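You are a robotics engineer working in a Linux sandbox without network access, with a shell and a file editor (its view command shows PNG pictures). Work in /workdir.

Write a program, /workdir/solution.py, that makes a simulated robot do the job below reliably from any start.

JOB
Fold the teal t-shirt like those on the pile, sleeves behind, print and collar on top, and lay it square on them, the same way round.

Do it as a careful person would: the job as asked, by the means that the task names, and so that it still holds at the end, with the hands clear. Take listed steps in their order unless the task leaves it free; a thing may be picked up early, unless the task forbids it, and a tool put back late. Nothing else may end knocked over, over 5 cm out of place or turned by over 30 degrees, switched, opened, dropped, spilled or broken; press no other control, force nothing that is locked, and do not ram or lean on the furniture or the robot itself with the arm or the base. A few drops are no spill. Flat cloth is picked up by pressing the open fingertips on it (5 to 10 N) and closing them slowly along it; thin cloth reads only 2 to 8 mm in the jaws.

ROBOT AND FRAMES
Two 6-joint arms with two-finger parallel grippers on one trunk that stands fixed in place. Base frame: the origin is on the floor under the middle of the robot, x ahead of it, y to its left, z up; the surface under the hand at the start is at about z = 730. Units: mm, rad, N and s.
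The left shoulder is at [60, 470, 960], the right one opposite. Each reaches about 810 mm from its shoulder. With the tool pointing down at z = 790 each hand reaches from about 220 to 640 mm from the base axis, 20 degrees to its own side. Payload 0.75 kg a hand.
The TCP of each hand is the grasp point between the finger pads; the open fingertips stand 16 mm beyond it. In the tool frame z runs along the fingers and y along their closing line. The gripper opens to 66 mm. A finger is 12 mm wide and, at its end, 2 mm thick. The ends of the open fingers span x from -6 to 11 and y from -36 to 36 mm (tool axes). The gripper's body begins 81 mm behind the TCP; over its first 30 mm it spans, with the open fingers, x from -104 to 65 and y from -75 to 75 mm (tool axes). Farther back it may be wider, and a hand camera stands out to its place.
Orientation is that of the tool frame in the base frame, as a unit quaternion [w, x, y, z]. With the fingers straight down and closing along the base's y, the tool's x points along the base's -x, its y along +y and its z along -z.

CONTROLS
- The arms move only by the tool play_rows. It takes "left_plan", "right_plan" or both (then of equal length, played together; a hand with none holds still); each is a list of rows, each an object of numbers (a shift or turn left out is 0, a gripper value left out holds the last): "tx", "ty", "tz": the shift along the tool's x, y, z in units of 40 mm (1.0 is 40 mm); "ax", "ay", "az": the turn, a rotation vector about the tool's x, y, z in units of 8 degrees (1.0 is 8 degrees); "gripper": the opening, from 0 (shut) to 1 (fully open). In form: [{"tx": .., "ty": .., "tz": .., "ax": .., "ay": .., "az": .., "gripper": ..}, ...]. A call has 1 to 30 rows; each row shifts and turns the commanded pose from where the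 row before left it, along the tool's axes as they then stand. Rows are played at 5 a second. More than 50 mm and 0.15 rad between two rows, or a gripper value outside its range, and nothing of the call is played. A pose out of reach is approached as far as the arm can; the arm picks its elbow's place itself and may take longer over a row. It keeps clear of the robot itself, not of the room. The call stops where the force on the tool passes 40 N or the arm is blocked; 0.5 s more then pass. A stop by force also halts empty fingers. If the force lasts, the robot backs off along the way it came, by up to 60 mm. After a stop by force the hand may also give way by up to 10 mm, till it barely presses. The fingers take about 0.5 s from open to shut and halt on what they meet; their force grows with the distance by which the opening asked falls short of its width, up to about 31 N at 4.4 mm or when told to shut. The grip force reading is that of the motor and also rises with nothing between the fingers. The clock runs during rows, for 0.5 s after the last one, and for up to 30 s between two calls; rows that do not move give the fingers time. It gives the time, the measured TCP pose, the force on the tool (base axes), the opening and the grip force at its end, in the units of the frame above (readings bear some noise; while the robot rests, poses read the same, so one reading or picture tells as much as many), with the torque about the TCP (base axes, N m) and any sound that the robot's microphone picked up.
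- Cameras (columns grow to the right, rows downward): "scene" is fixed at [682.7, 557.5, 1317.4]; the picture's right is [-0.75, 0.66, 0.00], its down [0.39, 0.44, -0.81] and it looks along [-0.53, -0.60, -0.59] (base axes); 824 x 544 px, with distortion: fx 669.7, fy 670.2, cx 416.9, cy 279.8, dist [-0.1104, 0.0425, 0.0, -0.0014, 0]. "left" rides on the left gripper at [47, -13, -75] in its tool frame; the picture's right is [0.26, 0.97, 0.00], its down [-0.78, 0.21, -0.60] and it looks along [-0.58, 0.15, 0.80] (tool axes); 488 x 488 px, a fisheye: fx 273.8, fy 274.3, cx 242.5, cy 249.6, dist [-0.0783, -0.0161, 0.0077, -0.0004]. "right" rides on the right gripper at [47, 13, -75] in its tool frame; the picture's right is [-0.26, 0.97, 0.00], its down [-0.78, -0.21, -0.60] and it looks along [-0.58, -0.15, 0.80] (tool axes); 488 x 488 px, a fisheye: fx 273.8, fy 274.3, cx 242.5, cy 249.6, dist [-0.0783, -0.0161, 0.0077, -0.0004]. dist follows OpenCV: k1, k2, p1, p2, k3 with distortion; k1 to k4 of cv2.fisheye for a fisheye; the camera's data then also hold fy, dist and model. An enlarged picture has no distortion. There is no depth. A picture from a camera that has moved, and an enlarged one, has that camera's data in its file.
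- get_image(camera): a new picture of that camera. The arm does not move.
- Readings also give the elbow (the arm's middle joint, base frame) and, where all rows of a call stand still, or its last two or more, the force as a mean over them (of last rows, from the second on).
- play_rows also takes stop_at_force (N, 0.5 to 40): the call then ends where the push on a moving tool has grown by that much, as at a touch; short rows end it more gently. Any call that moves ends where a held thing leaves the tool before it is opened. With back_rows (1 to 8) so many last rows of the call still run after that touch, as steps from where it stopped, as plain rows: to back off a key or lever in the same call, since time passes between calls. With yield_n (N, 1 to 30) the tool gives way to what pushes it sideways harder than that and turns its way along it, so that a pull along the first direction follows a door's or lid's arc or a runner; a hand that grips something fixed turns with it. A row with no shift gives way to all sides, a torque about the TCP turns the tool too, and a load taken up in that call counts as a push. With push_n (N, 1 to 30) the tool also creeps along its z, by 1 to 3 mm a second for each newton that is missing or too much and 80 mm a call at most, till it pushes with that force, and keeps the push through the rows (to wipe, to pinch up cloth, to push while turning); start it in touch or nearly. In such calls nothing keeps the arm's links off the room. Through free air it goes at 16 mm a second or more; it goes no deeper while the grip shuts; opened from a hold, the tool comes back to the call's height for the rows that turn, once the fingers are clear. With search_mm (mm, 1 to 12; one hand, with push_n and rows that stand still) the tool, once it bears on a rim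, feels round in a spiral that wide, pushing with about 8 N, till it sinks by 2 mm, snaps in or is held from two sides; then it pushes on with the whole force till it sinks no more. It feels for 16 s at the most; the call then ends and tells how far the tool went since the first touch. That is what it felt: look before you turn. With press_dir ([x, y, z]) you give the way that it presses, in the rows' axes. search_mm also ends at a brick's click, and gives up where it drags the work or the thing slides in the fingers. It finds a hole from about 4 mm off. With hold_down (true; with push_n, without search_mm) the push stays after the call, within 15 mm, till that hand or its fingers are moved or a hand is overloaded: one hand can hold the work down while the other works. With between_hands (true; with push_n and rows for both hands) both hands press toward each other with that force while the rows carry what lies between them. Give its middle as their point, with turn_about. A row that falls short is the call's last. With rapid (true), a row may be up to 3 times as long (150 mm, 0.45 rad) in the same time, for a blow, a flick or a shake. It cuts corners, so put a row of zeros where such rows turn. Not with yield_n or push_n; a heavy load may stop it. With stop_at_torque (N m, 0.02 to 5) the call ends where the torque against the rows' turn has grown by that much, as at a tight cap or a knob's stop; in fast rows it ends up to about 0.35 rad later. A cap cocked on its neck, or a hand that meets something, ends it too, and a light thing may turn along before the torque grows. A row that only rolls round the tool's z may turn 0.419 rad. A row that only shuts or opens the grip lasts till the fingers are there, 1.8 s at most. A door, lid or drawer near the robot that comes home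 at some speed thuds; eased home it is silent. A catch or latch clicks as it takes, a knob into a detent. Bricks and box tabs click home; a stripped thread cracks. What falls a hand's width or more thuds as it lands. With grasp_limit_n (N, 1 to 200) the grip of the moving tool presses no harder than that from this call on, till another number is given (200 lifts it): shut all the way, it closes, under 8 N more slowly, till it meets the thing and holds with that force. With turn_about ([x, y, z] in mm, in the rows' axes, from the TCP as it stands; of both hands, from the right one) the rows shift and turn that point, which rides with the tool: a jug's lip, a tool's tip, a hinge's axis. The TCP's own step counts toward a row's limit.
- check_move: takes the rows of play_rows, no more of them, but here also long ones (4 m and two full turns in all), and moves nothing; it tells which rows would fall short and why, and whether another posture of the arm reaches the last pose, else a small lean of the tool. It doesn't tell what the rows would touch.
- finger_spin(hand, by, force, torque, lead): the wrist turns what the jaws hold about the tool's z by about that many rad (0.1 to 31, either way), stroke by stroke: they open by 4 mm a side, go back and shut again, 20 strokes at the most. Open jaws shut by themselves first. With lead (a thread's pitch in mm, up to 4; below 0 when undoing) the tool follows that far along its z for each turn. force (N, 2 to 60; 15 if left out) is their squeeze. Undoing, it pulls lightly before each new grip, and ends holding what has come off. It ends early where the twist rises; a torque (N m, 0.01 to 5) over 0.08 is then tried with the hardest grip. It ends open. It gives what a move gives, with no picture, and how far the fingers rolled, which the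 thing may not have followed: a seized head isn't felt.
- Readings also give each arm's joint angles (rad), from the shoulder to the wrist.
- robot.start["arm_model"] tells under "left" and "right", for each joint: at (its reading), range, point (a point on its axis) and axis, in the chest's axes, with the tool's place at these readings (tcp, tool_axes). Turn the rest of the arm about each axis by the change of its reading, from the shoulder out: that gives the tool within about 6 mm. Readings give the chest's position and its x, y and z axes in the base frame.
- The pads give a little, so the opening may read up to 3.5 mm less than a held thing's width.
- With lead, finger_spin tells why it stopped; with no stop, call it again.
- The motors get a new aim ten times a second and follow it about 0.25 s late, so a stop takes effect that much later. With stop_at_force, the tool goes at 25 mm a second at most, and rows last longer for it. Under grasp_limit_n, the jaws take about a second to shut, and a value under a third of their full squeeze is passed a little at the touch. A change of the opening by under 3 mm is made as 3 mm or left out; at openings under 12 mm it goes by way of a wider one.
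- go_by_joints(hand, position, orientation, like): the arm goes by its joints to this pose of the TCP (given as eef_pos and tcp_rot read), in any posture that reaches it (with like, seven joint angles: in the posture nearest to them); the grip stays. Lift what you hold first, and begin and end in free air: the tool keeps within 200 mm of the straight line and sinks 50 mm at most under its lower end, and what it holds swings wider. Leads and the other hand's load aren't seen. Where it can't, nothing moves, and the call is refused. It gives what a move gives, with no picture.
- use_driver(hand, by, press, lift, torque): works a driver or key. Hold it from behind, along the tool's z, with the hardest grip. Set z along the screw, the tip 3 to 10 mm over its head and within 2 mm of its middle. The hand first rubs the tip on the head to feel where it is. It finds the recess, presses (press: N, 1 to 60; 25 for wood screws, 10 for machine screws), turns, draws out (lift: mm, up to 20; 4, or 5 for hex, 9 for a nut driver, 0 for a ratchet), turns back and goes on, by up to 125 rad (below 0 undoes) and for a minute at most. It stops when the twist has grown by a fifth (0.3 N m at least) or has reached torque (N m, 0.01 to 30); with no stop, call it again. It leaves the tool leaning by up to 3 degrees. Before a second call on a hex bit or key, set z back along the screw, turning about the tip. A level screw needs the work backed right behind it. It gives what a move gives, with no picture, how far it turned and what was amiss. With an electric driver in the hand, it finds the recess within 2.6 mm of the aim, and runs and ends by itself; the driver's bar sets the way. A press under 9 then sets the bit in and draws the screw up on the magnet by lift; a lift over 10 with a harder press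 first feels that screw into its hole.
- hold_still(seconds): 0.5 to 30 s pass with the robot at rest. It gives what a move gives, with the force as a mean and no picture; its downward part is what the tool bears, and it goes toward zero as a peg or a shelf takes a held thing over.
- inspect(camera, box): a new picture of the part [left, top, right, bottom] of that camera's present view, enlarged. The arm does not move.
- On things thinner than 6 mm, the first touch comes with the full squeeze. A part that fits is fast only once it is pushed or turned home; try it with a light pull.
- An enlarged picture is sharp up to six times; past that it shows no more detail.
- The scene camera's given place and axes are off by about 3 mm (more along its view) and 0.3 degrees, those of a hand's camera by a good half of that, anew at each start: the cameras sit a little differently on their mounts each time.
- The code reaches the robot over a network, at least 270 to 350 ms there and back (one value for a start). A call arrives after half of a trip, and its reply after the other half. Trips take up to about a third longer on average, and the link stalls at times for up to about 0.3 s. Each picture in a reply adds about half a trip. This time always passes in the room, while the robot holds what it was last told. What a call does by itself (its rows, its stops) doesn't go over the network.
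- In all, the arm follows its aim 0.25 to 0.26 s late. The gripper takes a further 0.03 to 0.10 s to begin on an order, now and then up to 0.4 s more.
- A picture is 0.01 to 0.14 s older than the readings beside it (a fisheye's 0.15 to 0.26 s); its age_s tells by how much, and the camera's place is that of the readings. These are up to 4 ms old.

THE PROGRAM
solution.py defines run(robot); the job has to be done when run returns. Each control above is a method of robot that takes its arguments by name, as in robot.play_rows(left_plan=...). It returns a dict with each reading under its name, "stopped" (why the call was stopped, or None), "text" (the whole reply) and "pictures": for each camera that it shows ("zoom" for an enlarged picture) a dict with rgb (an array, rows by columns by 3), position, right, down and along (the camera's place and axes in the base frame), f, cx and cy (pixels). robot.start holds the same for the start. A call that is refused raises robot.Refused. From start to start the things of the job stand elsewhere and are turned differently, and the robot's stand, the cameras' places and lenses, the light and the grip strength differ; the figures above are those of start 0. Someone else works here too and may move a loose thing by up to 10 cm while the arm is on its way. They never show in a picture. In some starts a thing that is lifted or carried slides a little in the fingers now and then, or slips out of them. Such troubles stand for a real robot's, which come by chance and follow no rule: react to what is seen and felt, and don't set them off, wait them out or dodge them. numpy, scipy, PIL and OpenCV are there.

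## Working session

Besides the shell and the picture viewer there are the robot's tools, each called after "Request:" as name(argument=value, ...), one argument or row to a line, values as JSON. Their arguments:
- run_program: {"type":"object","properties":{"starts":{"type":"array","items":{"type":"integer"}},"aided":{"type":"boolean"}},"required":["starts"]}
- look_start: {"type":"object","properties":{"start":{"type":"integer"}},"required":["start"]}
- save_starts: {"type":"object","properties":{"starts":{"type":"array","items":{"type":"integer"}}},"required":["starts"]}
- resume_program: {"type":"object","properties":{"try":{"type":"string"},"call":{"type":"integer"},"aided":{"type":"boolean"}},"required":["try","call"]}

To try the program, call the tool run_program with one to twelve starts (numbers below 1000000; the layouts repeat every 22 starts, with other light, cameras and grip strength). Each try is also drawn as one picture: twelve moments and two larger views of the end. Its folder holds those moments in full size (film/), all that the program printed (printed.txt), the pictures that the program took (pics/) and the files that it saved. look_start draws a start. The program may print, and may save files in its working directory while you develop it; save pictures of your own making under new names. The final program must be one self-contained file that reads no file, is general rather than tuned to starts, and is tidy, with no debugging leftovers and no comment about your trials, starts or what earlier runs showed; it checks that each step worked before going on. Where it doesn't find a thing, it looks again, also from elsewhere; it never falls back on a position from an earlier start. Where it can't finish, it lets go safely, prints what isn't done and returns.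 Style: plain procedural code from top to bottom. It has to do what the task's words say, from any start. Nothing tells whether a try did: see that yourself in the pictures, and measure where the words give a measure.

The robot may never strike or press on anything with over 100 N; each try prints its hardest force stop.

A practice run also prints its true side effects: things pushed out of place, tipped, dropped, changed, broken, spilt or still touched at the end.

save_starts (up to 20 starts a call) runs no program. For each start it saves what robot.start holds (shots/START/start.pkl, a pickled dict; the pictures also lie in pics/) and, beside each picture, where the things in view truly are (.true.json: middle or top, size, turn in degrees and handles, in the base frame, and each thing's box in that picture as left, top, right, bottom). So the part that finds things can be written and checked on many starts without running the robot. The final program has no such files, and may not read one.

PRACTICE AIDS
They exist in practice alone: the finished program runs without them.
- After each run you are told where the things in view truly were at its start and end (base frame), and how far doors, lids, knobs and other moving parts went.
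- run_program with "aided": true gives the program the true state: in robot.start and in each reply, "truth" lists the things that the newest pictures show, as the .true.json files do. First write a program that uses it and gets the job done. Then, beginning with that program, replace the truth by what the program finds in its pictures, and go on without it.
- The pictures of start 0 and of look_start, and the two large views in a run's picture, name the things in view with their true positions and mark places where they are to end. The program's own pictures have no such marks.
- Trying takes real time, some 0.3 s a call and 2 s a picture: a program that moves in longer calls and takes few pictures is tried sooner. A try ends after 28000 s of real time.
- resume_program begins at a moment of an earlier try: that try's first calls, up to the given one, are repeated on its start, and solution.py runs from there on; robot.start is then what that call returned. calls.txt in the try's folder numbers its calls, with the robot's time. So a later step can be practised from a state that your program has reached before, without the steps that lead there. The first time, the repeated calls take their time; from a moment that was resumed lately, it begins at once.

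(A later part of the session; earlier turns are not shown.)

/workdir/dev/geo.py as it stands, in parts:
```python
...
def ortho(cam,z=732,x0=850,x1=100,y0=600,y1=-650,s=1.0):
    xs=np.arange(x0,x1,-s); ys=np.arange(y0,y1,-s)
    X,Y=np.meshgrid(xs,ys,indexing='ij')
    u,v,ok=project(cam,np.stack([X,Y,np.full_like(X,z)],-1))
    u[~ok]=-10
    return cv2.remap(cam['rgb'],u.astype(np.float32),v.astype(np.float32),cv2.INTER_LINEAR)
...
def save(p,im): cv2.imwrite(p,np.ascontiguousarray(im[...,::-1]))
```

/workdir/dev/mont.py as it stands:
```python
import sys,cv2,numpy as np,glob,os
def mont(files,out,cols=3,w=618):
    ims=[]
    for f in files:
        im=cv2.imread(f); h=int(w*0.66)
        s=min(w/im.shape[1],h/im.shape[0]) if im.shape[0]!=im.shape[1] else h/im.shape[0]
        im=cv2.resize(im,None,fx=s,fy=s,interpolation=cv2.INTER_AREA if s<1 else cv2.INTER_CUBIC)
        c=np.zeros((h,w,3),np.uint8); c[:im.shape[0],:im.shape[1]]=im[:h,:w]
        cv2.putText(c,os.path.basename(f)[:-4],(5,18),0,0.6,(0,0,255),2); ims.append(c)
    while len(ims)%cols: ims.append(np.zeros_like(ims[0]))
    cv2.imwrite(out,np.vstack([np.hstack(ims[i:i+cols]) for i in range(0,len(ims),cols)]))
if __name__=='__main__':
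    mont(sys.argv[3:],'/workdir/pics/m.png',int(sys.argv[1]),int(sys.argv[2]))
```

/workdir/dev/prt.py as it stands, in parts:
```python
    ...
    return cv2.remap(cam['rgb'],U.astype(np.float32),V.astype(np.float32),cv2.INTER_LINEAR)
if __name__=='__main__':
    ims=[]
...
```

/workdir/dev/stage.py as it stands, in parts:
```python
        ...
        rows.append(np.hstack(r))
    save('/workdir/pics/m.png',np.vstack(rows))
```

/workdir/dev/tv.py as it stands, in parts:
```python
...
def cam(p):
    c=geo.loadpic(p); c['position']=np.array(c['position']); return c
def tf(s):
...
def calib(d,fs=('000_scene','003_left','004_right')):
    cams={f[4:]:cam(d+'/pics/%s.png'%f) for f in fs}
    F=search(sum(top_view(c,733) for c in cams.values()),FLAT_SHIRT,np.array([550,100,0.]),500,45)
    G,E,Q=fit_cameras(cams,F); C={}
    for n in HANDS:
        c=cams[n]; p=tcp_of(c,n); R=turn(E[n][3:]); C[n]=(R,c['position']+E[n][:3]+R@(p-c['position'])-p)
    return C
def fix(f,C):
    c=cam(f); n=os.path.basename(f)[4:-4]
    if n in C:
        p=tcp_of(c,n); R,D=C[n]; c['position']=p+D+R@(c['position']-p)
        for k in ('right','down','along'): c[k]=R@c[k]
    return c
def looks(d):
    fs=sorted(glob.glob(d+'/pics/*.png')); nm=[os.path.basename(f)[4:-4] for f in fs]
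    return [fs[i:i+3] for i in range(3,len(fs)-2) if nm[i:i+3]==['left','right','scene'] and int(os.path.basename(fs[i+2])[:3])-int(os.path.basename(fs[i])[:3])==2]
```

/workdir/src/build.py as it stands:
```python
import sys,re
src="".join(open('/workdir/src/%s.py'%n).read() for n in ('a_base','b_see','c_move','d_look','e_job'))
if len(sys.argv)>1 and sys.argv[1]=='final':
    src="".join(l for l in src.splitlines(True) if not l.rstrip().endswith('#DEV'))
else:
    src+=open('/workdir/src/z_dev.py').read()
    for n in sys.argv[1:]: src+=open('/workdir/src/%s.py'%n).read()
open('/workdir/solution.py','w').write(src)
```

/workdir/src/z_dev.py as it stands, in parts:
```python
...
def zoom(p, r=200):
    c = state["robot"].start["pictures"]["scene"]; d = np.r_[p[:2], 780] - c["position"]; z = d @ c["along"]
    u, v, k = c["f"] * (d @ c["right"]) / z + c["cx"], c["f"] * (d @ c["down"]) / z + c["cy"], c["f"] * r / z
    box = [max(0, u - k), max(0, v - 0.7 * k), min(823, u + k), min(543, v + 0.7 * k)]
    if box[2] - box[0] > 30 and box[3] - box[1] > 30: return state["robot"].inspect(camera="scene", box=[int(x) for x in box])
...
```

```bash
cd /workdir/runs; cat 016_start26/log.txt | cut -c1-250; grep -hE "^flat|level|TROU" 016_start{22,35,29}/log.txt | cut -c1-200
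```

```text
flat [605.2 129.2   9. ] {'left': array([0.9, 6.6, 5.6, 1.5, 1.1, 0.2]), 'right': array([-3. , -2.7,  1.3,  0.6,  0.4,  0.2])} {'left': 0.59, 'right': 0.59, 'scene': 0.43}
T flat top 738.0 corners [[575, 376], [245, 239], [295, -90], [650, -123]] own [[295, -90, 732], [245, 239, 732], [575, 376, 733], [650, -123, 733]] neck [700.0, 139.0, 732.0] open 1.0
level left [264.8 220.  730. ] 0 -4
shut t=21/84  | l [267 221 733] e[ 4 -1  6] F[-4  7  8] w2.8 g33 | r [311 -59 734] e[ 3  6 14] F[-4 -6 12] w3.9 g20
hung t=27/144  | l [ 233  234 1185] e[-1  0 -5] F[ -2   4 -11] w2.8 g33 | r [ 184  -48 1181] e[ -1   5 -12] F[ 0  1 -9] w3.0 g33
laid t=36/198  | l [678 151 749] e[ 1 -3  5] F[ 4 -3  5] w2.8 g33 | r [ 628 -122  751] e[0 6 7] F[4 3 4] w3.0 g33
  print left [373.9  64.6 170. ] 0.8 0.9
  print right [374.6  64.7 168.8] 0.8 0.8
  print scene [370.4  63.7 169. ] 0.6 1.0
front [373.4  64.5 169.6]
T flipped top 753.0 corners [[410, 304], [334, -178], [640, -152], [697, 166]] own [[619, -148, 739], [674, 162, 745], [410, 304, 731], [334, -178, 734]] neck [279.0, 80.0, 732.0] open 0.9
offsets {'left': 140.0, 'right': 140.0}
shut t=56/245  | l [510 181 733] e[ 2 -4 10] F[-13   7  11] w3.2 g33 | r [460 -91 733] e[ 3  7 13] F[-6 -4  9] w3.0 g33
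hung t=63/283  | l [253 314 976] e[ 0  0 -6] F[ 1  0 -8] w3.2 g33 | r [254  29 977] e[  1  -1 -17] F[ 1  1 -7] w3.0 g33
halved t=70/318  | l [496 313 742] e[-2 -3  1] F[-14   4   4] w3.2 g33 | r [495  31 740] e[0 5 5] F[ 8 10  3] w3.0 g34
  print left [406.9 174.3 180.7] 0.8 0.9
  print right [406.  167.4 179.7] 0.8 0.9
  print scene [400.  165.1 180.3] 0.7 1.0
front [405.3 170.6 178.7]
T half top 760.0 corners [[505, 329], [372, 365], [328, 4], [504, 6]] own [[337, 8, 731], [361, 299, 731], [405, 339, 731], [362, 0, 750]] neck [307.0, 167.0, 735.0] open 0.5
fold -108.0 cloth to y -28.0
  print right [ 473.  -284.7    2.6] 0.8 0.9
  print scene [366.5 -69.1 -29.9] 0.2 0.6
pile [ 473.  -284.8    2.5] [array([ 479., -287.,    2.]), array([ 490., -294.,   -1.])]
push [130.  -24.   -7.8] [ 422.9 -164.8   -5.3] -4
pushed t=100/377  | l [330 329 996] e[ 0 -1 -4] F[ 6 -2 -1] w66.0 g0 | r [ 444 -283  741] e[ 4 -3 10] F[ -9 -10  12] w66.0 g0
  print right [ 426.7 -161.7   -4.8] 0.8 0.9
  print scene [343.7 -42.6 -16.8] 0.6 0.3
pile [ 426.7 -161.8   -4.9] [array([ 431., -164.,   -6.]), array([ 442., -185.,   -8.])]
shut t=128/453  | l [504  70 735] e[ 6 -4 10] F[11 -9 11] w6.9 g10 | r [347  92 741] e[10 11 29] F[ 0  1 16] w7.4 g11
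hung t=134/480  | l [ 504   94 1069] e[  3  -3 -26] F[ 0  0 -7] w6.2 g8 | r [ 343  102 1075] e[  5   3 -19] F[ 9 24  5] w6.7 g10
T hung top 1089.0 corners [[285, 130], [298, 100], [520, 59], [489, 132]] own [[321, 105, 994], [300, 108, 855], [373, 141, 759], [405, 73, 934]] neck [305.0, 124.0, 1014.0] open 0.1
turned t=144/524  | l [ 338  -71 1126] e[  7  -6 -27] F[ 3 -2 -8] w3.9 g33 | r [ 499  -82 1133] e[ 2  1 -9] F[-10  -8 -11] w4.4 g33
T turned top 1161.0 corners [[560, -58], [335, -61], [379, -132], [561, -125]] own [[541, -75, 1072], [566, -73, 934], [500, -115, 831], [455, -63, 999]] neck [538.0, -107.0, 1095.0] open 0.1
back t=150/551  | l [ 327 -242  950] e[ 5  3 -7] F[-6 23  1] w3.9 g34 | r [ 485 -256  946] e[  1   3 -11] F[17 10  3] w4.1 g33
T back top 970.0 corners [[527, -187], [311, -248], [330, -284], [547, -268]] own [[515, -244, 870], [527, -189, 777], [484, -164, 776], [424, -238, 811]] neck [528.0, -265.0, 897.0] open 0.2
laid t=156/586  | l [338 -65 785] e[ 3 -2 -6] F[ 10 -14  -2] w3.9 g33 | r [499 -78 789] e[-2  2  4] F[-23 -19   3] w4.4 g33
T laid top 822.0 corners [[527, -62], [319, -71], [352, -243], [544, -223]] own [[530, -139, 775], [528, -183, 773], [484, -164, 773], [445, -191, 792]] neck [542.0, -131.0, 790.0] open 0.3
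  print right [ 435.1 -141.8    2.9] 0.9 1.0
  print scene [340.6 -37.9   6.4] 0.8 0.2
pile [ 435.1 -141.7    2.9] [array([ 431., -164.,   -6.]), array([ 442., -185.,   -8.])]
packet [ 6.6 20.7] 7.8
T packet top 821.0 corners [[534, -65], [330, -60], [351, -242], [543, -225]] own [[529, -140, 773], [528, -184, 773], [484, -164, 773], [444, -194, 788]] neck [538.0, -136.0, 791.0] open 0.3
return [ 426.7 -161.8   -4.9] [ 473.  -284.8    2.5] 48.7 -122.0
stroke left [-131.4   21.8    7.4] 9
STOP t=184/636 stopped in row 13 (left hand): the force on t | l [ 403 -101  740] e[0 0 0] F[  8 -11  -1] w66.0 g0 | r [ 330 -330  997] e[ 0  0 -3] F[2 3 2] w66.0 g0
pushed t=186/648  | l [ 403 -117  741] e[ 9  4 11] F[12 -6  8] w66.0 g0 | r [ 330 -330  997] e[ 0  0 -3] F[1 2 2] w66.0 g0
  print right [ 439.9 -197.6    5.2] 0.9 1.0
  print scene [470.1 -71.3   5.8] 0.2 0.5
pile [ 439.9 -197.6    5.2] [array([ 435., -218.,   -4.]), array([ 446., -226.,   -5.])]
return [ 432.3 -218.    -2.6] [ 473.  -284.8    2.5] 40.6 -66.8
stroke right [-73.1  24.    5.1] 18
pushed t=211/691  | l [ 332  330 1004] e[2 0 4] F[ 4 -3  1] w66.0 g0 | r [ 398 -187  736] e[-13  21   0] F[ 3 23  7] w66.0 g0
  print right [ 449.9 -262.    10.4] 0.9 1.0
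  print scene [ 483.  -273.   -13.5] 0.0 0.0
pile [ 449.9 -262.    10.4] [array([ 446., -278.,    1.]), array([ 459., -280.,    1.])]
return [ 444.2 -283.     2.6] [ 473.  -284.8    2.5] 28.7 -3.1
T end top 820.0 corners [[538, -174], [332, -202], [380, -373], [568, -331]] own [[542, -248, 773], [547, -291, 773], [501, -278, 773], [465, -313, 788]] neck [552.0, -244.0, 790.0] open 0.3
endpile [array([ 446., -278.,    1.]), array([ 459., -280.,    1.])]
end t=221/708  | l [ 332  331 1004] e[2 1 4] F[ 3 -1  0] w66.0 g0 | r [ 441 -272  988] e[-1  3 -6] F[4 3 4] w66.0 g0
flat [554.6 115.1 -10.7] {'left': array([ 2.7, -1.6,  0.5,  0.8, -3.1, -1.2]), 'right': array([ 8.3, -5.2,  6.2, -3.6, -0.6,  4.2])} {'left': 0.63, 'right': 0.61, 'scene': 0.5}
flat [543.1 109.9 -10.7] {'left': array([ 1.2,  1.3, -8.6, -1. , -0.6, -0. ]), 'right': array([ 5. , -6.6,  1.6, -0.1,  0.2,  0.4])} {'left': 0.82, 'right': 0.81, 'scene': 0.58}
level left [253.2 310.  730. ] -5 36
TROUBLE the right hand cannot reach its place on the shirt
flat [564.3 169.2   6.8] {'left': array([ 3.8,  1.3,  6.7,  2.8, -5.4, -5.3]), 'right': array([ 0. ,  1.2,  4.9, -0.2, -0.2,  1.1])} {'left': 0.63, 'right': 0.59, 'scene': 0.52}
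flat [550.5 169.9   6.6] {'left': array([ 2. ,  5.3, -2.8,  0.1, -0.2,  0.3]), 'right': array([-2.5,  0.2, -1.6,  0. , -1. , -0. ])} {'left': 1.06, 'right': 0.64, 'scene': 0.63}
TROUBLE the left hand cannot reach its place on the shirt
flat [548.6 138.6  -1.8] {'left': array([-6. ,  5.1, -0.9, -1.8, -1.9,  5.8]), 'right': array([ 5. , -4.5,  2.9,  0.6,  2.9,  0.8])} {'left': 0.62, 'right': 0.68, 'scene': 0.59}
flat [531.4 140.   -1.5] {'left': array([-5.5,  2.8, -4.4, -0.3, -1. ,  0. ]), 'right': array([-2.5, -3.8, -3.4,  0.2, -0.6,  0.3])} {'left': 0.86, 'right': 0.75, 'scene': 1.11}
TROUBLE the left hand cannot reach its place on the shirt
```

```bash
cd /workdir/dev; cat > st2.py <<'EOF'
# stage montage: flipped, half, packet (hand camera, calibrated), zoom
from tv import *
def calib2(d):
    l=looks0(d)[0]; return calib(d,[os.path.basename(f)[:-4] for f in l])
def looks0(d):
    fs=sorted(glob.glob(d+'/pics/*.png')); nm=[os.path.basename(f)[4:-4] for f in fs]
    return [fs[i:i+3] for i in range(3,len(fs)-2) if nm[i:i+3]==['left','right','scene']]
if __name__=='__main__':
    rows=[]; H=int(os.environ.get('H',250))
    for d in sys.argv[1:]:
        C=calib2(d); L=looks0(d); r=[]
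        def fit(im): return cv2.resize(im,None,fx=H/im.shape[0],fy=H/im.shape[0],interpolation=cv2.INTER_AREA)
        r.append(fit(geo.ortho(fix(L[-2][0],C),736,700,200,330,-220,1.5)))
        r.append(fit(geo.ortho(fix(L[-1][1],C),742,560,200,440,-100,1.2)))
        z=sorted(glob.glob(d+'/pics/*zoom.png')); fs=sorted(glob.glob(d+'/pics/*_right.png'))
        if z:
            f=[f for f in fs if f<z[0]][-1]; c=fix(f,C); x,y=c['position'][:2]
            r.append(fit(geo.ortho(c,795,x+200,x-140,y+170,y-130,1))); r.append(fit(cv2.imread(z[0])[...,::-1]))
        im=np.hstack(r).copy(); cv2.putText(im,os.path.basename(d),(5,18),0,0.55,(255,0,0),2); rows.append(im)
    w=max(r.shape[1] for r in rows)
    geo.save('/workdir/pics/m.png',np.vstack([np.pad(r,((0,0),(0,w-r.shape[1]),(0,0))) for r in rows]))
EOF
H=280 python3 st2.py ../runs/016_start{26,33,40}
```

```text
(no output)
```

View /workdir/pics/m.png

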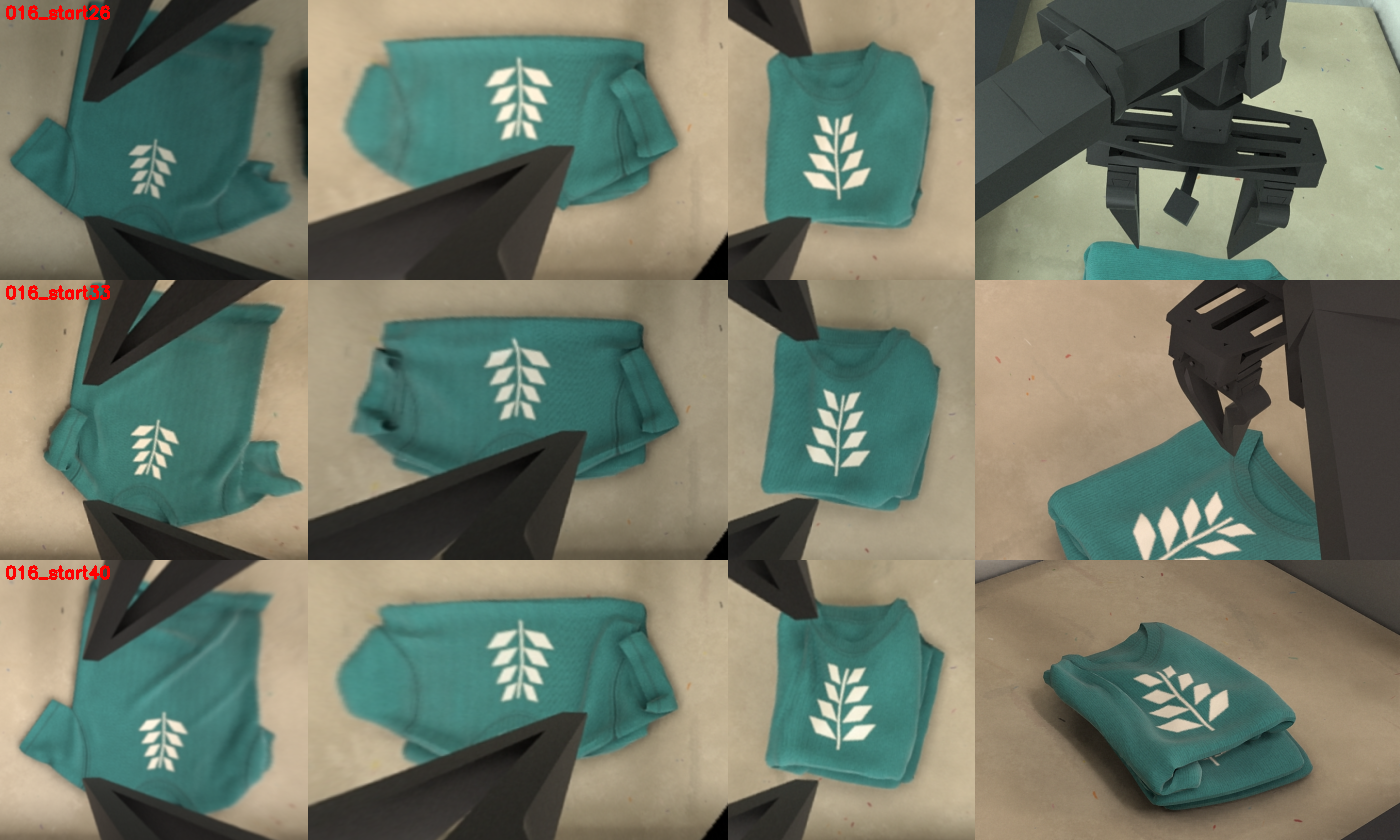

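```bash
cd /workdir/runs; for s in 33 40; do grep -E "^(front|fold|shut|laid|packet|T packet|return|stroke|pushed|STOP|SHORT|pile|push )" 016_start$s/log.txt | tail -n +5 | sed -E 's/own.*neck/neck/; s/array//g; s/  +/ /g' | cut -c1-170; echo; done; cd ../dev; python3 mont.py 3 470 $(ls ../runs/016_start{26,33,40}/film/11_*.png) $(for s in 26 33 40; do ls ../runs/016_start$s/pics/*scene.png | tail -1; done); ls ../runs/016_start26/film
```

```text
front [404.1 172.4 179.5]
fold -106.0 cloth to y -34.0
pile [ 499.6 -343.8 1.6] [([ 501., -345., 2.]), ([ 512., -352., -1.])]
push [180. -24. -10.8] [ 437.5 -174.8 -9.2] 2
pushed t=107/404 | l [330 330 997] e[ 0 0 -3] F[ 5 -2 -1] w66.0 g0 | r [ 449 -294 739] e[ 2 -3 5] F[-12 -13 9] w65.9 g0
pile [ 449.6 -173.1 -7.8] [([ 452., -176., -8.]), ([ 463., -203., -8.])]
shut t=129/448 | l [503 76 735] e[ 6 -3 9] F[ 16 -15 9] w6.2 g14 | r [344 88 738] e[ 6 6 16] F[ 4 13 9] w6.0 g15
laid t=158/583 | l [365 -71 783] e[ 3 2 -12] F[ 8 -13 -6] w4.5 g20 | r [526 -94 783] e[-1 0 -3] F[14 13 2] w5.5 g14
pile [ 460.6 -158.3 -4. ] [([ 452., -170., -12.]), ([ 463., -202., -9.])]
packet [ 8.8 16.2] 3.8
T packet top 817.0 corners [[367, -62], [361, -241], [538, -266], [572, -82]] neck [561.0, -168.0, 785.0] open 0.3
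return [ 449.6 -173.1 -7.8] [ 499.6 -343.8 1.6] 59.1 -167.7
stroke right [-177.8 19.4 9.4] 18
pushed t=194/660 | l [331 330 997] e[ 1 0 -3] F[ 4 -2 0] w65.7 g0 | r [ 452 -248 733] e[-3 3 -6] F[12 11 -2] w66.0 g0
pile [ 471.6 -334.3 5.9] [([ 462., -337., -2.]), ([ 470., -343., -2.])]
return [ 463.3 -350.7 2.1] [ 499.6 -343.8 1.6] 36.4 5.8

front [403.3 168.4 177.5]
fold -114.0 cloth to y -32.0
pile [ 417. -381.5 12.6] [([ 417., -379., 12.]), ([ 430., -378., 9.])]
push [210. 0. -18.9] [ 405.3 -171.8 -6.3] -5
pushed t=99/330 | l [332 331 997] e[ 2 1 -3] F[ 5 -2 1] w66.1 g0 | r [ 375 -285 739] e[ 1 -2 6] F[-11 -13 13] w65.8 g0
pile [ 415.8 -172.5 -11.4] [([ 416., -175., -12.]), ([ 423., -201., -13.])]
shut t=128/411 | l [500 71 737] e[ 7 0 11] F[-8 7 10] w5.9 g6 | r [344 93 743] e[ 8 11 31] F[-1 -4 16] w7.6 g6
laid t=157/555 | l [349 -62 784] e[18 7 -9] F[ 15 -10 -6] w3.1 g33 | r [493 -93 787] e[-14 10 0] F[-27 -17 3] w4.8 g33
pile [ 435.3 -162.6 -5.2] [([ 418., -171., -13.]), ([ 423., -200., -13.])]
packet [17.2 13.6] 6.2
T packet top 814.0 corners [[330, -64], [316, -222], [539, -240], [540, -91]] neck [529.0, -174.0, 780.0] open 0.3
return [ 415.8 -172.5 -11.4] [ 417. -381.5 12.6] -1.1 -209.0
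stroke left [-209. -0.3 24. ] 5
STOP t=182/589 stopped in row 7 (left hand): the force on th | l [426 -57 746] e[0 0 0] F[ 16 -18 -2] w65.8 g0 | r [ 328 -329 996] e[-1 1 -4] F[4 1 3] w65.8 g0
pushed t=186/605 | l [ 409 -112 750] e[24 5 27] F[ 13 -10 4] w66.1 g0 | r [ 328 -329 996] e[-1 1 -4] F[3 2 2] w65.8 g0
pile [ 424.5 -210.2 -2.3] [([ 407., -216., -10.]), ([ 418., -231., -11.])]
return [ 405.4 -221.1 -8.4] [ 417. -381.5 12.6] 5.7 -160.7
stroke right [-160.8 2. 20.9] 18
pushed t=215/669 | l [ 329 332 1000] e[-1 2 0] F[ 5 -2 0] w66.1 g0 | r [ 366 -292 735] e[-3 19 -1] F[ 2 20 12] w65.8 g0
pile [ 434.5 -390.6 19.3] [([ 419., -382., 10.]), ([ 434., -378., 10.])]
return [ 420.8 -407.7 13.2] [ 417. -381.5 12.6] 2.1 26.4

00_0s.png
01_12s.png
02_34s.png
03_51s.png
04_81s.png
05_90s.png
06_106s.png
07_134s.png
08_157s.png
09_184s.png
10_210s.png
11_223s.png
```

View /workdir/runs/016_start40/film.png

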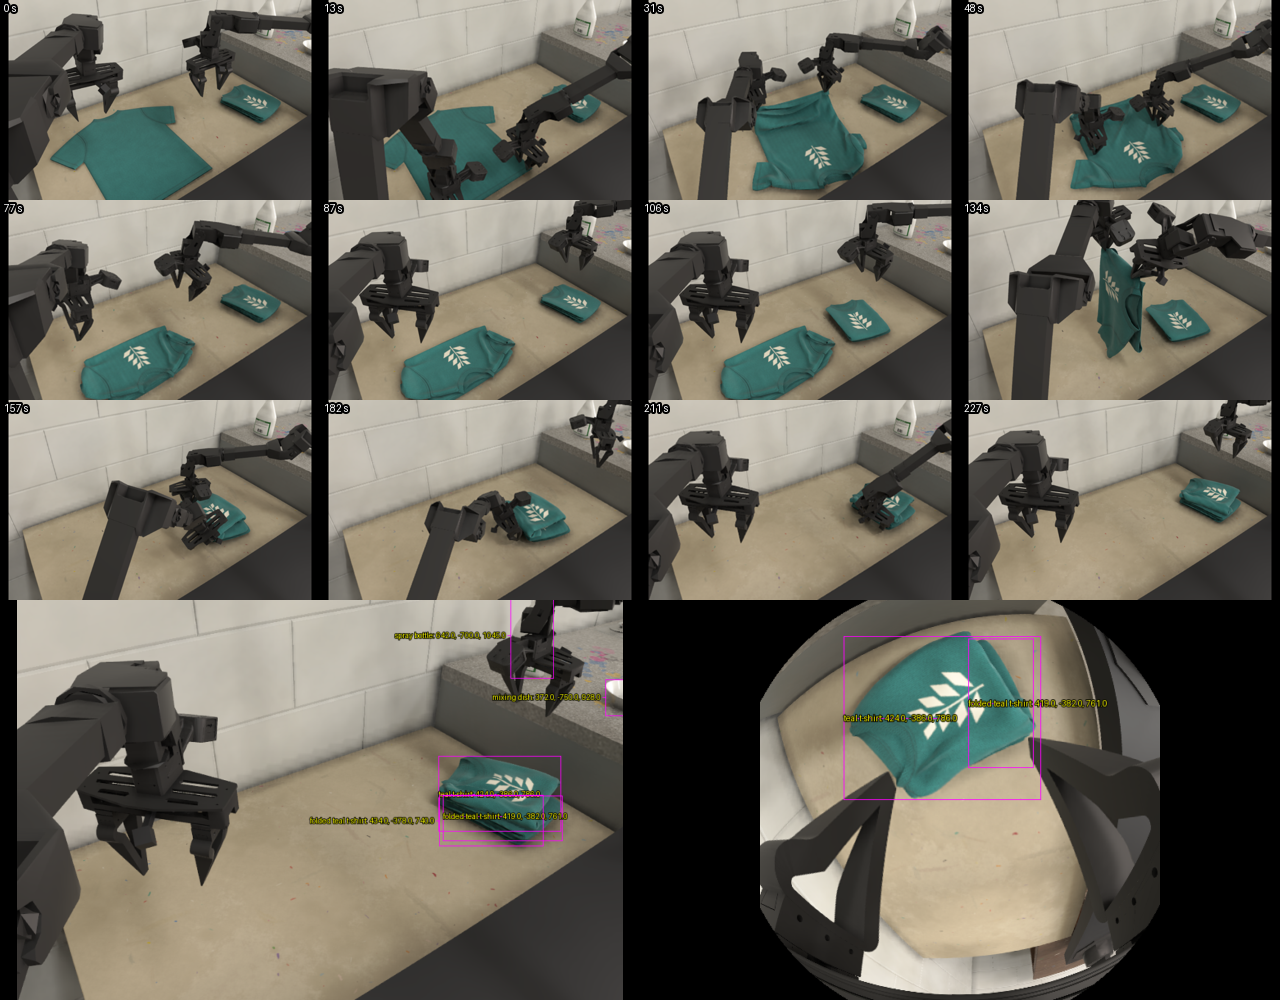

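```bash
cd /workdir; ls; cat build.py; wc -l src/*; cat src/a_base.py src/b_see.py
```

```text
dev
pics
runs
shots
solution.py
src
start0
   69 src/a_base.py
  139 src/b_see.py
    8 src/build.py
  196 src/c_move.py
   97 src/d_look.py
  249 src/e_job.py
   25 src/z_dev.py
  783 total
import re

import cv2
import numpy as np
from scipy.ndimage import map_coordinates
from scipy.optimize import least_squares, minimize
from scipy.spatial.transform import Rotation

# ---------------------------------------------------------------- the robot and the garment

LEFT, RIGHT = "left", "right"
HANDS = (LEFT, RIGHT)
SIDE = {LEFT: 1, RIGHT: -1}
SHOULDER = {LEFT: np.array([60., 470., 960.]), RIGHT: np.array([60., -470., 960.])}
UP = np.array([0., 0., 1.])
TABLE = 730.
PILE_TOP = TABLE + 42
PILE_PRINT = TABLE + 37

# A frame is (x, y, yaw in degrees). Its origin is the middle of the folded front panel,
# a runs toward the collar and b to the left of that.
HEM, FOLD, COLLAR = -344., -112., 104.
BODY, PANEL = 167., 92.
HALF_OUTLINE = [(HEM, BODY), (-83, BODY), (-95, 204), (-5, 259), (59, 157), (93, 68), (COLLAR, 52), (94, 34), (90.5, 15)]
LEAVES = [[(-67, 1), (-64, 29), (-45, 42), (-46, 18)], [(-44, 1), (-41, 22), (-22, 35), (-24, 14)],
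          [(-22, 2), (-19, 19), (0, 29), (-2, 12)], [(0, 2), (4, 15), (22, 23), (20, 9)]]

state = {}


class Trouble(Exception):
    """A step did not work and cannot be made good."""


def heading(deg):
    return np.array([np.cos(np.radians(deg)), np.sin(np.radians(deg)), 0.])


def wrap(deg):
    return (deg + 180) % 360 - 180


def at(frame, a, b, z=TABLE):
    return np.array([frame[0], frame[1], z]) + a * heading(frame[2]) + b * heading(frame[2] + 90)


def within(frame, point):
    """The a and b of a point."""
    x, y, (cos, sin, _) = point[0] - frame[0], point[1] - frame[1], heading(frame[2])
    return x * cos + y * sin, y * cos - x * sin


def turn(vector):
    return Rotation.from_rotvec(vector).as_matrix()


def turn_between(first, second):
    return Rotation.from_matrix(first.T @ second).as_rotvec()


def down(yaw):
    """Fingers straight down, closing across the direction yaw, the camera behind them."""
    return turn(np.radians(yaw) * UP) @ np.diag([-1., 1., -1.])


def lean(axes, toward, deg):
    """Swings the fingertips toward a direction."""
    return turn(np.radians(deg) * heading(toward - 90)) @ axes


# ---------------------------------------------------------------- seeing

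PIXEL = 2.
CORNER = np.array([40., -660.])
GRID = np.stack(np.meshgrid(np.arange(CORNER[0], 880, PIXEL), np.arange(CORNER[1], 660, PIXEL), indexing="ij"), -1)
OWN = np.stack(np.meshgrid(*[np.arange(-420, 421, PIXEL)] * 2, indexing="ij"), -1)


def depth_in(polygons):
    """How far each point of OWN lies inside the polygons (below 0 outside)."""
    mask = np.zeros((1681, 1681), np.uint8)
    for polygon in polygons:
        cv2.fillPoly(mask, [np.round((np.array(polygon)[:, ::-1] + 420) * 2).astype(np.int32)], 1)
    inside, outside = (cv2.distanceTransform(m, cv2.DIST_L2, 5) for m in (mask, 1 - mask))
    return np.float64(inside - outside)[::4, ::4] / 2


def mirrored(points):
    return [(a, -b) for a, b in reversed(points)]


IN_SHIRT = depth_in([HALF_OUTLINE + mirrored(HALF_OUTLINE)])
IN_PRINT = depth_in(LEAVES + [mirrored(leaf) for leaf in LEAVES])

# Patterns weigh where cloth (above 0) and where print or table (below 0) should show.
FLAT_SHIRT = np.clip(IN_SHIRT / 3, -1, 1) * (np.abs(IN_SHIRT) < 25)
PRINT = np.clip(-IN_PRINT, -1.6, 1) * (IN_PRINT > -9) * (np.abs(OWN[..., 1]) > 3)
SHOULDERS = FLAT_SHIRT * (OWN[..., 0] > 40) * (np.abs(OWN[..., 1]) < 150)
FLANKS = FLAT_SHIRT * (OWN[..., 0] > -220) * (OWN[..., 0] < -110)


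def project(camera, points):
    """The pixels at which a camera sees points; those that it cannot see fall off the picture."""
    x, y, z = np.moveaxis((points - camera["position"]) @ np.array([camera[k] for k in ("right", "down", "along")]).T, -1, 0)
    k = camera["dist"]
    r = np.hypot(x, y) + 1e-9
    angle = np.arctan2(r, z)
    if camera["model"] == "fisheye":
        seen = angle < 1.1
        scale = angle * np.polyval([*k[::-1], 1], angle ** 2) / r
        u, v = x * scale, y * scale
    else:
        seen = angle < 0.8
        x, y = x / np.maximum(z, 1), y / np.maximum(z, 1)
        rr = x * x + y * y
        scale = np.polyval([k[4], k[1], k[0], 1], rr)
        u = x * scale + 2 * k[2] * x * y + k[3] * (rr + 2 * x * x)
        v = y * scale + 2 * k[3] * x * y + k[2] * (rr + 2 * y * y)
    return np.where(seen, camera["f"] * u + camera["cx"], -9), camera["fy"] * v + camera["cy"]


def top_view(camera, z):
    """The plane at height z from above: 1 for teal, -1 for light things, 0 for dark or unseen ones."""
    red, green, blue = np.moveaxis(cv2.GaussianBlur(camera["rgb"].astype(np.float32), (0, 0), 0.8), -1, 0)
    teal = (np.minimum(green, 1.4 * blue) - red) / (green + red + 12)
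    cloth = np.median(green[teal > 0.2]) if (teal > 0.2).any() else 100
    dark = cv2.morphologyEx(np.uint8((teal < 0.12) & (red < 0.68 * cloth)), cv2.MORPH_OPEN, np.ones((4, 4)))
    picture = np.clip((teal - 0.13) / 0.07, -1, 1) * (1 - cv2.dilate(dark, np.ones((5, 5))))
    u, v = project(camera, np.dstack([GRID, np.full(GRID.shape[:2], z)]))
    return cv2.remap(np.float32(picture), np.float32(u), np.float32(v), cv2.INTER_LINEAR)


def sample(view, frame, own):
    """What a top view shows at points given by their a and b."""
    points = frame[:2] + own @ np.array([heading(frame[2]), heading(frame[2] + 90)])[:, :2]
    return map_coordinates(view, np.moveaxis((points - CORNER) / PIXEL, -1, 0), float, order=2, prefilter=False)


def search(view, pattern, near, radius, swing):
    """The frame, within radius and swing of another, in which a pattern best fits a top view."""
    half = int(np.hypot(*OWN[pattern != 0].T).max() / PIXEL) + 1
    middle = OWN.shape[0] // 2
    padded = np.pad(view, half)
    far = np.linalg.norm(GRID - near[:2], axis=-1) > radius
    best = (-np.inf, near)
    for yaw in near[2] + np.arange(-swing, swing + 1, 5):
        matrix = cv2.getRotationMatrix2D((middle, middle), yaw, 1) + [[0, 0, half - middle]] * 2
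        score = cv2.matchTemplate(padded, cv2.warpAffine(np.float32(pattern), matrix, (2 * half + 1,) * 2), cv2.TM_CCORR)
        score[far] = -np.inf
        cell = np.unravel_index(score.argmax(), score.shape)
        if score[cell] > best[0]:
            best = (score[cell], np.array([*GRID[cell], yaw]))
    return best[1]


def refine(view, pattern, frame):
    """Returns the nearest best fit, the share of the pattern that shows and how well that agrees."""
    own, weight = OWN[pattern != 0], pattern[pattern != 0]
    frame = minimize(lambda f: -sample(view, f, own) @ weight, frame, method="Nelder-Mead",
                     options=dict(initial_simplex=frame - 1 + 4 * np.eye(4, 3), xatol=0.1, fatol=1)).x
    shown = sample(view, frame, own)
    seen = np.abs(shown) @ np.abs(weight) + 1e-6
    return frame, seen / np.abs(weight).sum(), shown @ weight / seen


def rim_rays(camera):
    """Rays from a camera to where cloth borders on the table."""
    view = top_view(camera, TABLE + 3)
    cloth = np.uint8(view > 0)
    rim = (cloth > cv2.erode(cloth, np.ones((3, 3)))) & (cv2.erode(view, np.ones((5, 5))) < -0.6)
    rim &= cv2.dilate(view, np.ones((5, 5))) > 0.6
    rim &= cv2.dilate(cv2.erode(np.uint8(view == 0), np.ones((2, 2))), np.ones((7, 7))) == 0
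    points = np.c_[GRID[rim], np.full(rim.sum(), TABLE + 3)]
    rays = points - camera["position"]
    return rays[rays[:, 2] < -0.35 * np.linalg.norm(rays, axis=1)]


def rim_misfit(camera, rays, frame, error):
    """How far those rays miss the flat shirt's outline, if the camera is off by error (a shift and a turn)."""
    eye = camera["position"] + error[:3]
    rays = rays @ turn(error[3:]).T
    rays = rays * ((TABLE + 3 - eye[2]) / np.minimum(rays[:, 2], -1))[:, None]
    own = ((eye + rays)[:, :2] - frame[:2]) @ np.array([heading(frame[2]), heading(frame[2] + 90)])[:, :2].T
    miss = map_coordinates(IN_SHIRT, (own.T + 420) / PIXEL, order=1, mode="nearest") - PIXEL / 2
    return miss / (np.linalg.norm(rays, axis=1) / camera["f"] + 0.7)


def fit_cameras(cameras, frame):
    """Fits the flat shirt's frame and each camera's error together; also returns each camera's misfit."""
    rays = {}
    for name, camera in cameras.items():
        found = rim_rays(camera)
        rays[name] = found[np.abs(rim_misfit(camera, found, frame, np.zeros(6))) < (8 if name == "scene" else 35)]
    spread = np.array([[3] * 3 + [0.005] * 3 if name == "scene" else [6] * 3 + [0.08] * 3 for name in cameras])

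    def misfits(x):
        errors = x[3:].reshape(-1, 6) * spread
        return [rim_misfit(cameras[name], rays[name], frame + x[:3], error) for name, error in zip(cameras, errors)]

    x = np.zeros(3 + spread.size)
    for scale in (5, 1.5, 0.5):
        def residuals(x):
            miss = 0.3 * np.concatenate(misfits(x)) / scale
            return np.r_[scale * np.sign(miss) * np.sqrt(np.log1p(miss ** 2)), x[3:]]
        x = least_squares(residuals, x, max_nfev=40).x
    quality = [np.median(np.abs(miss)) if len(miss) > 150 else np.inf for miss in misfits(x)]
    return frame + x[:3], dict(zip(cameras, x[3:].reshape(-1, 6) * spread)), dict(zip(cameras, quality))
cat: build.py: No such file or directory
```

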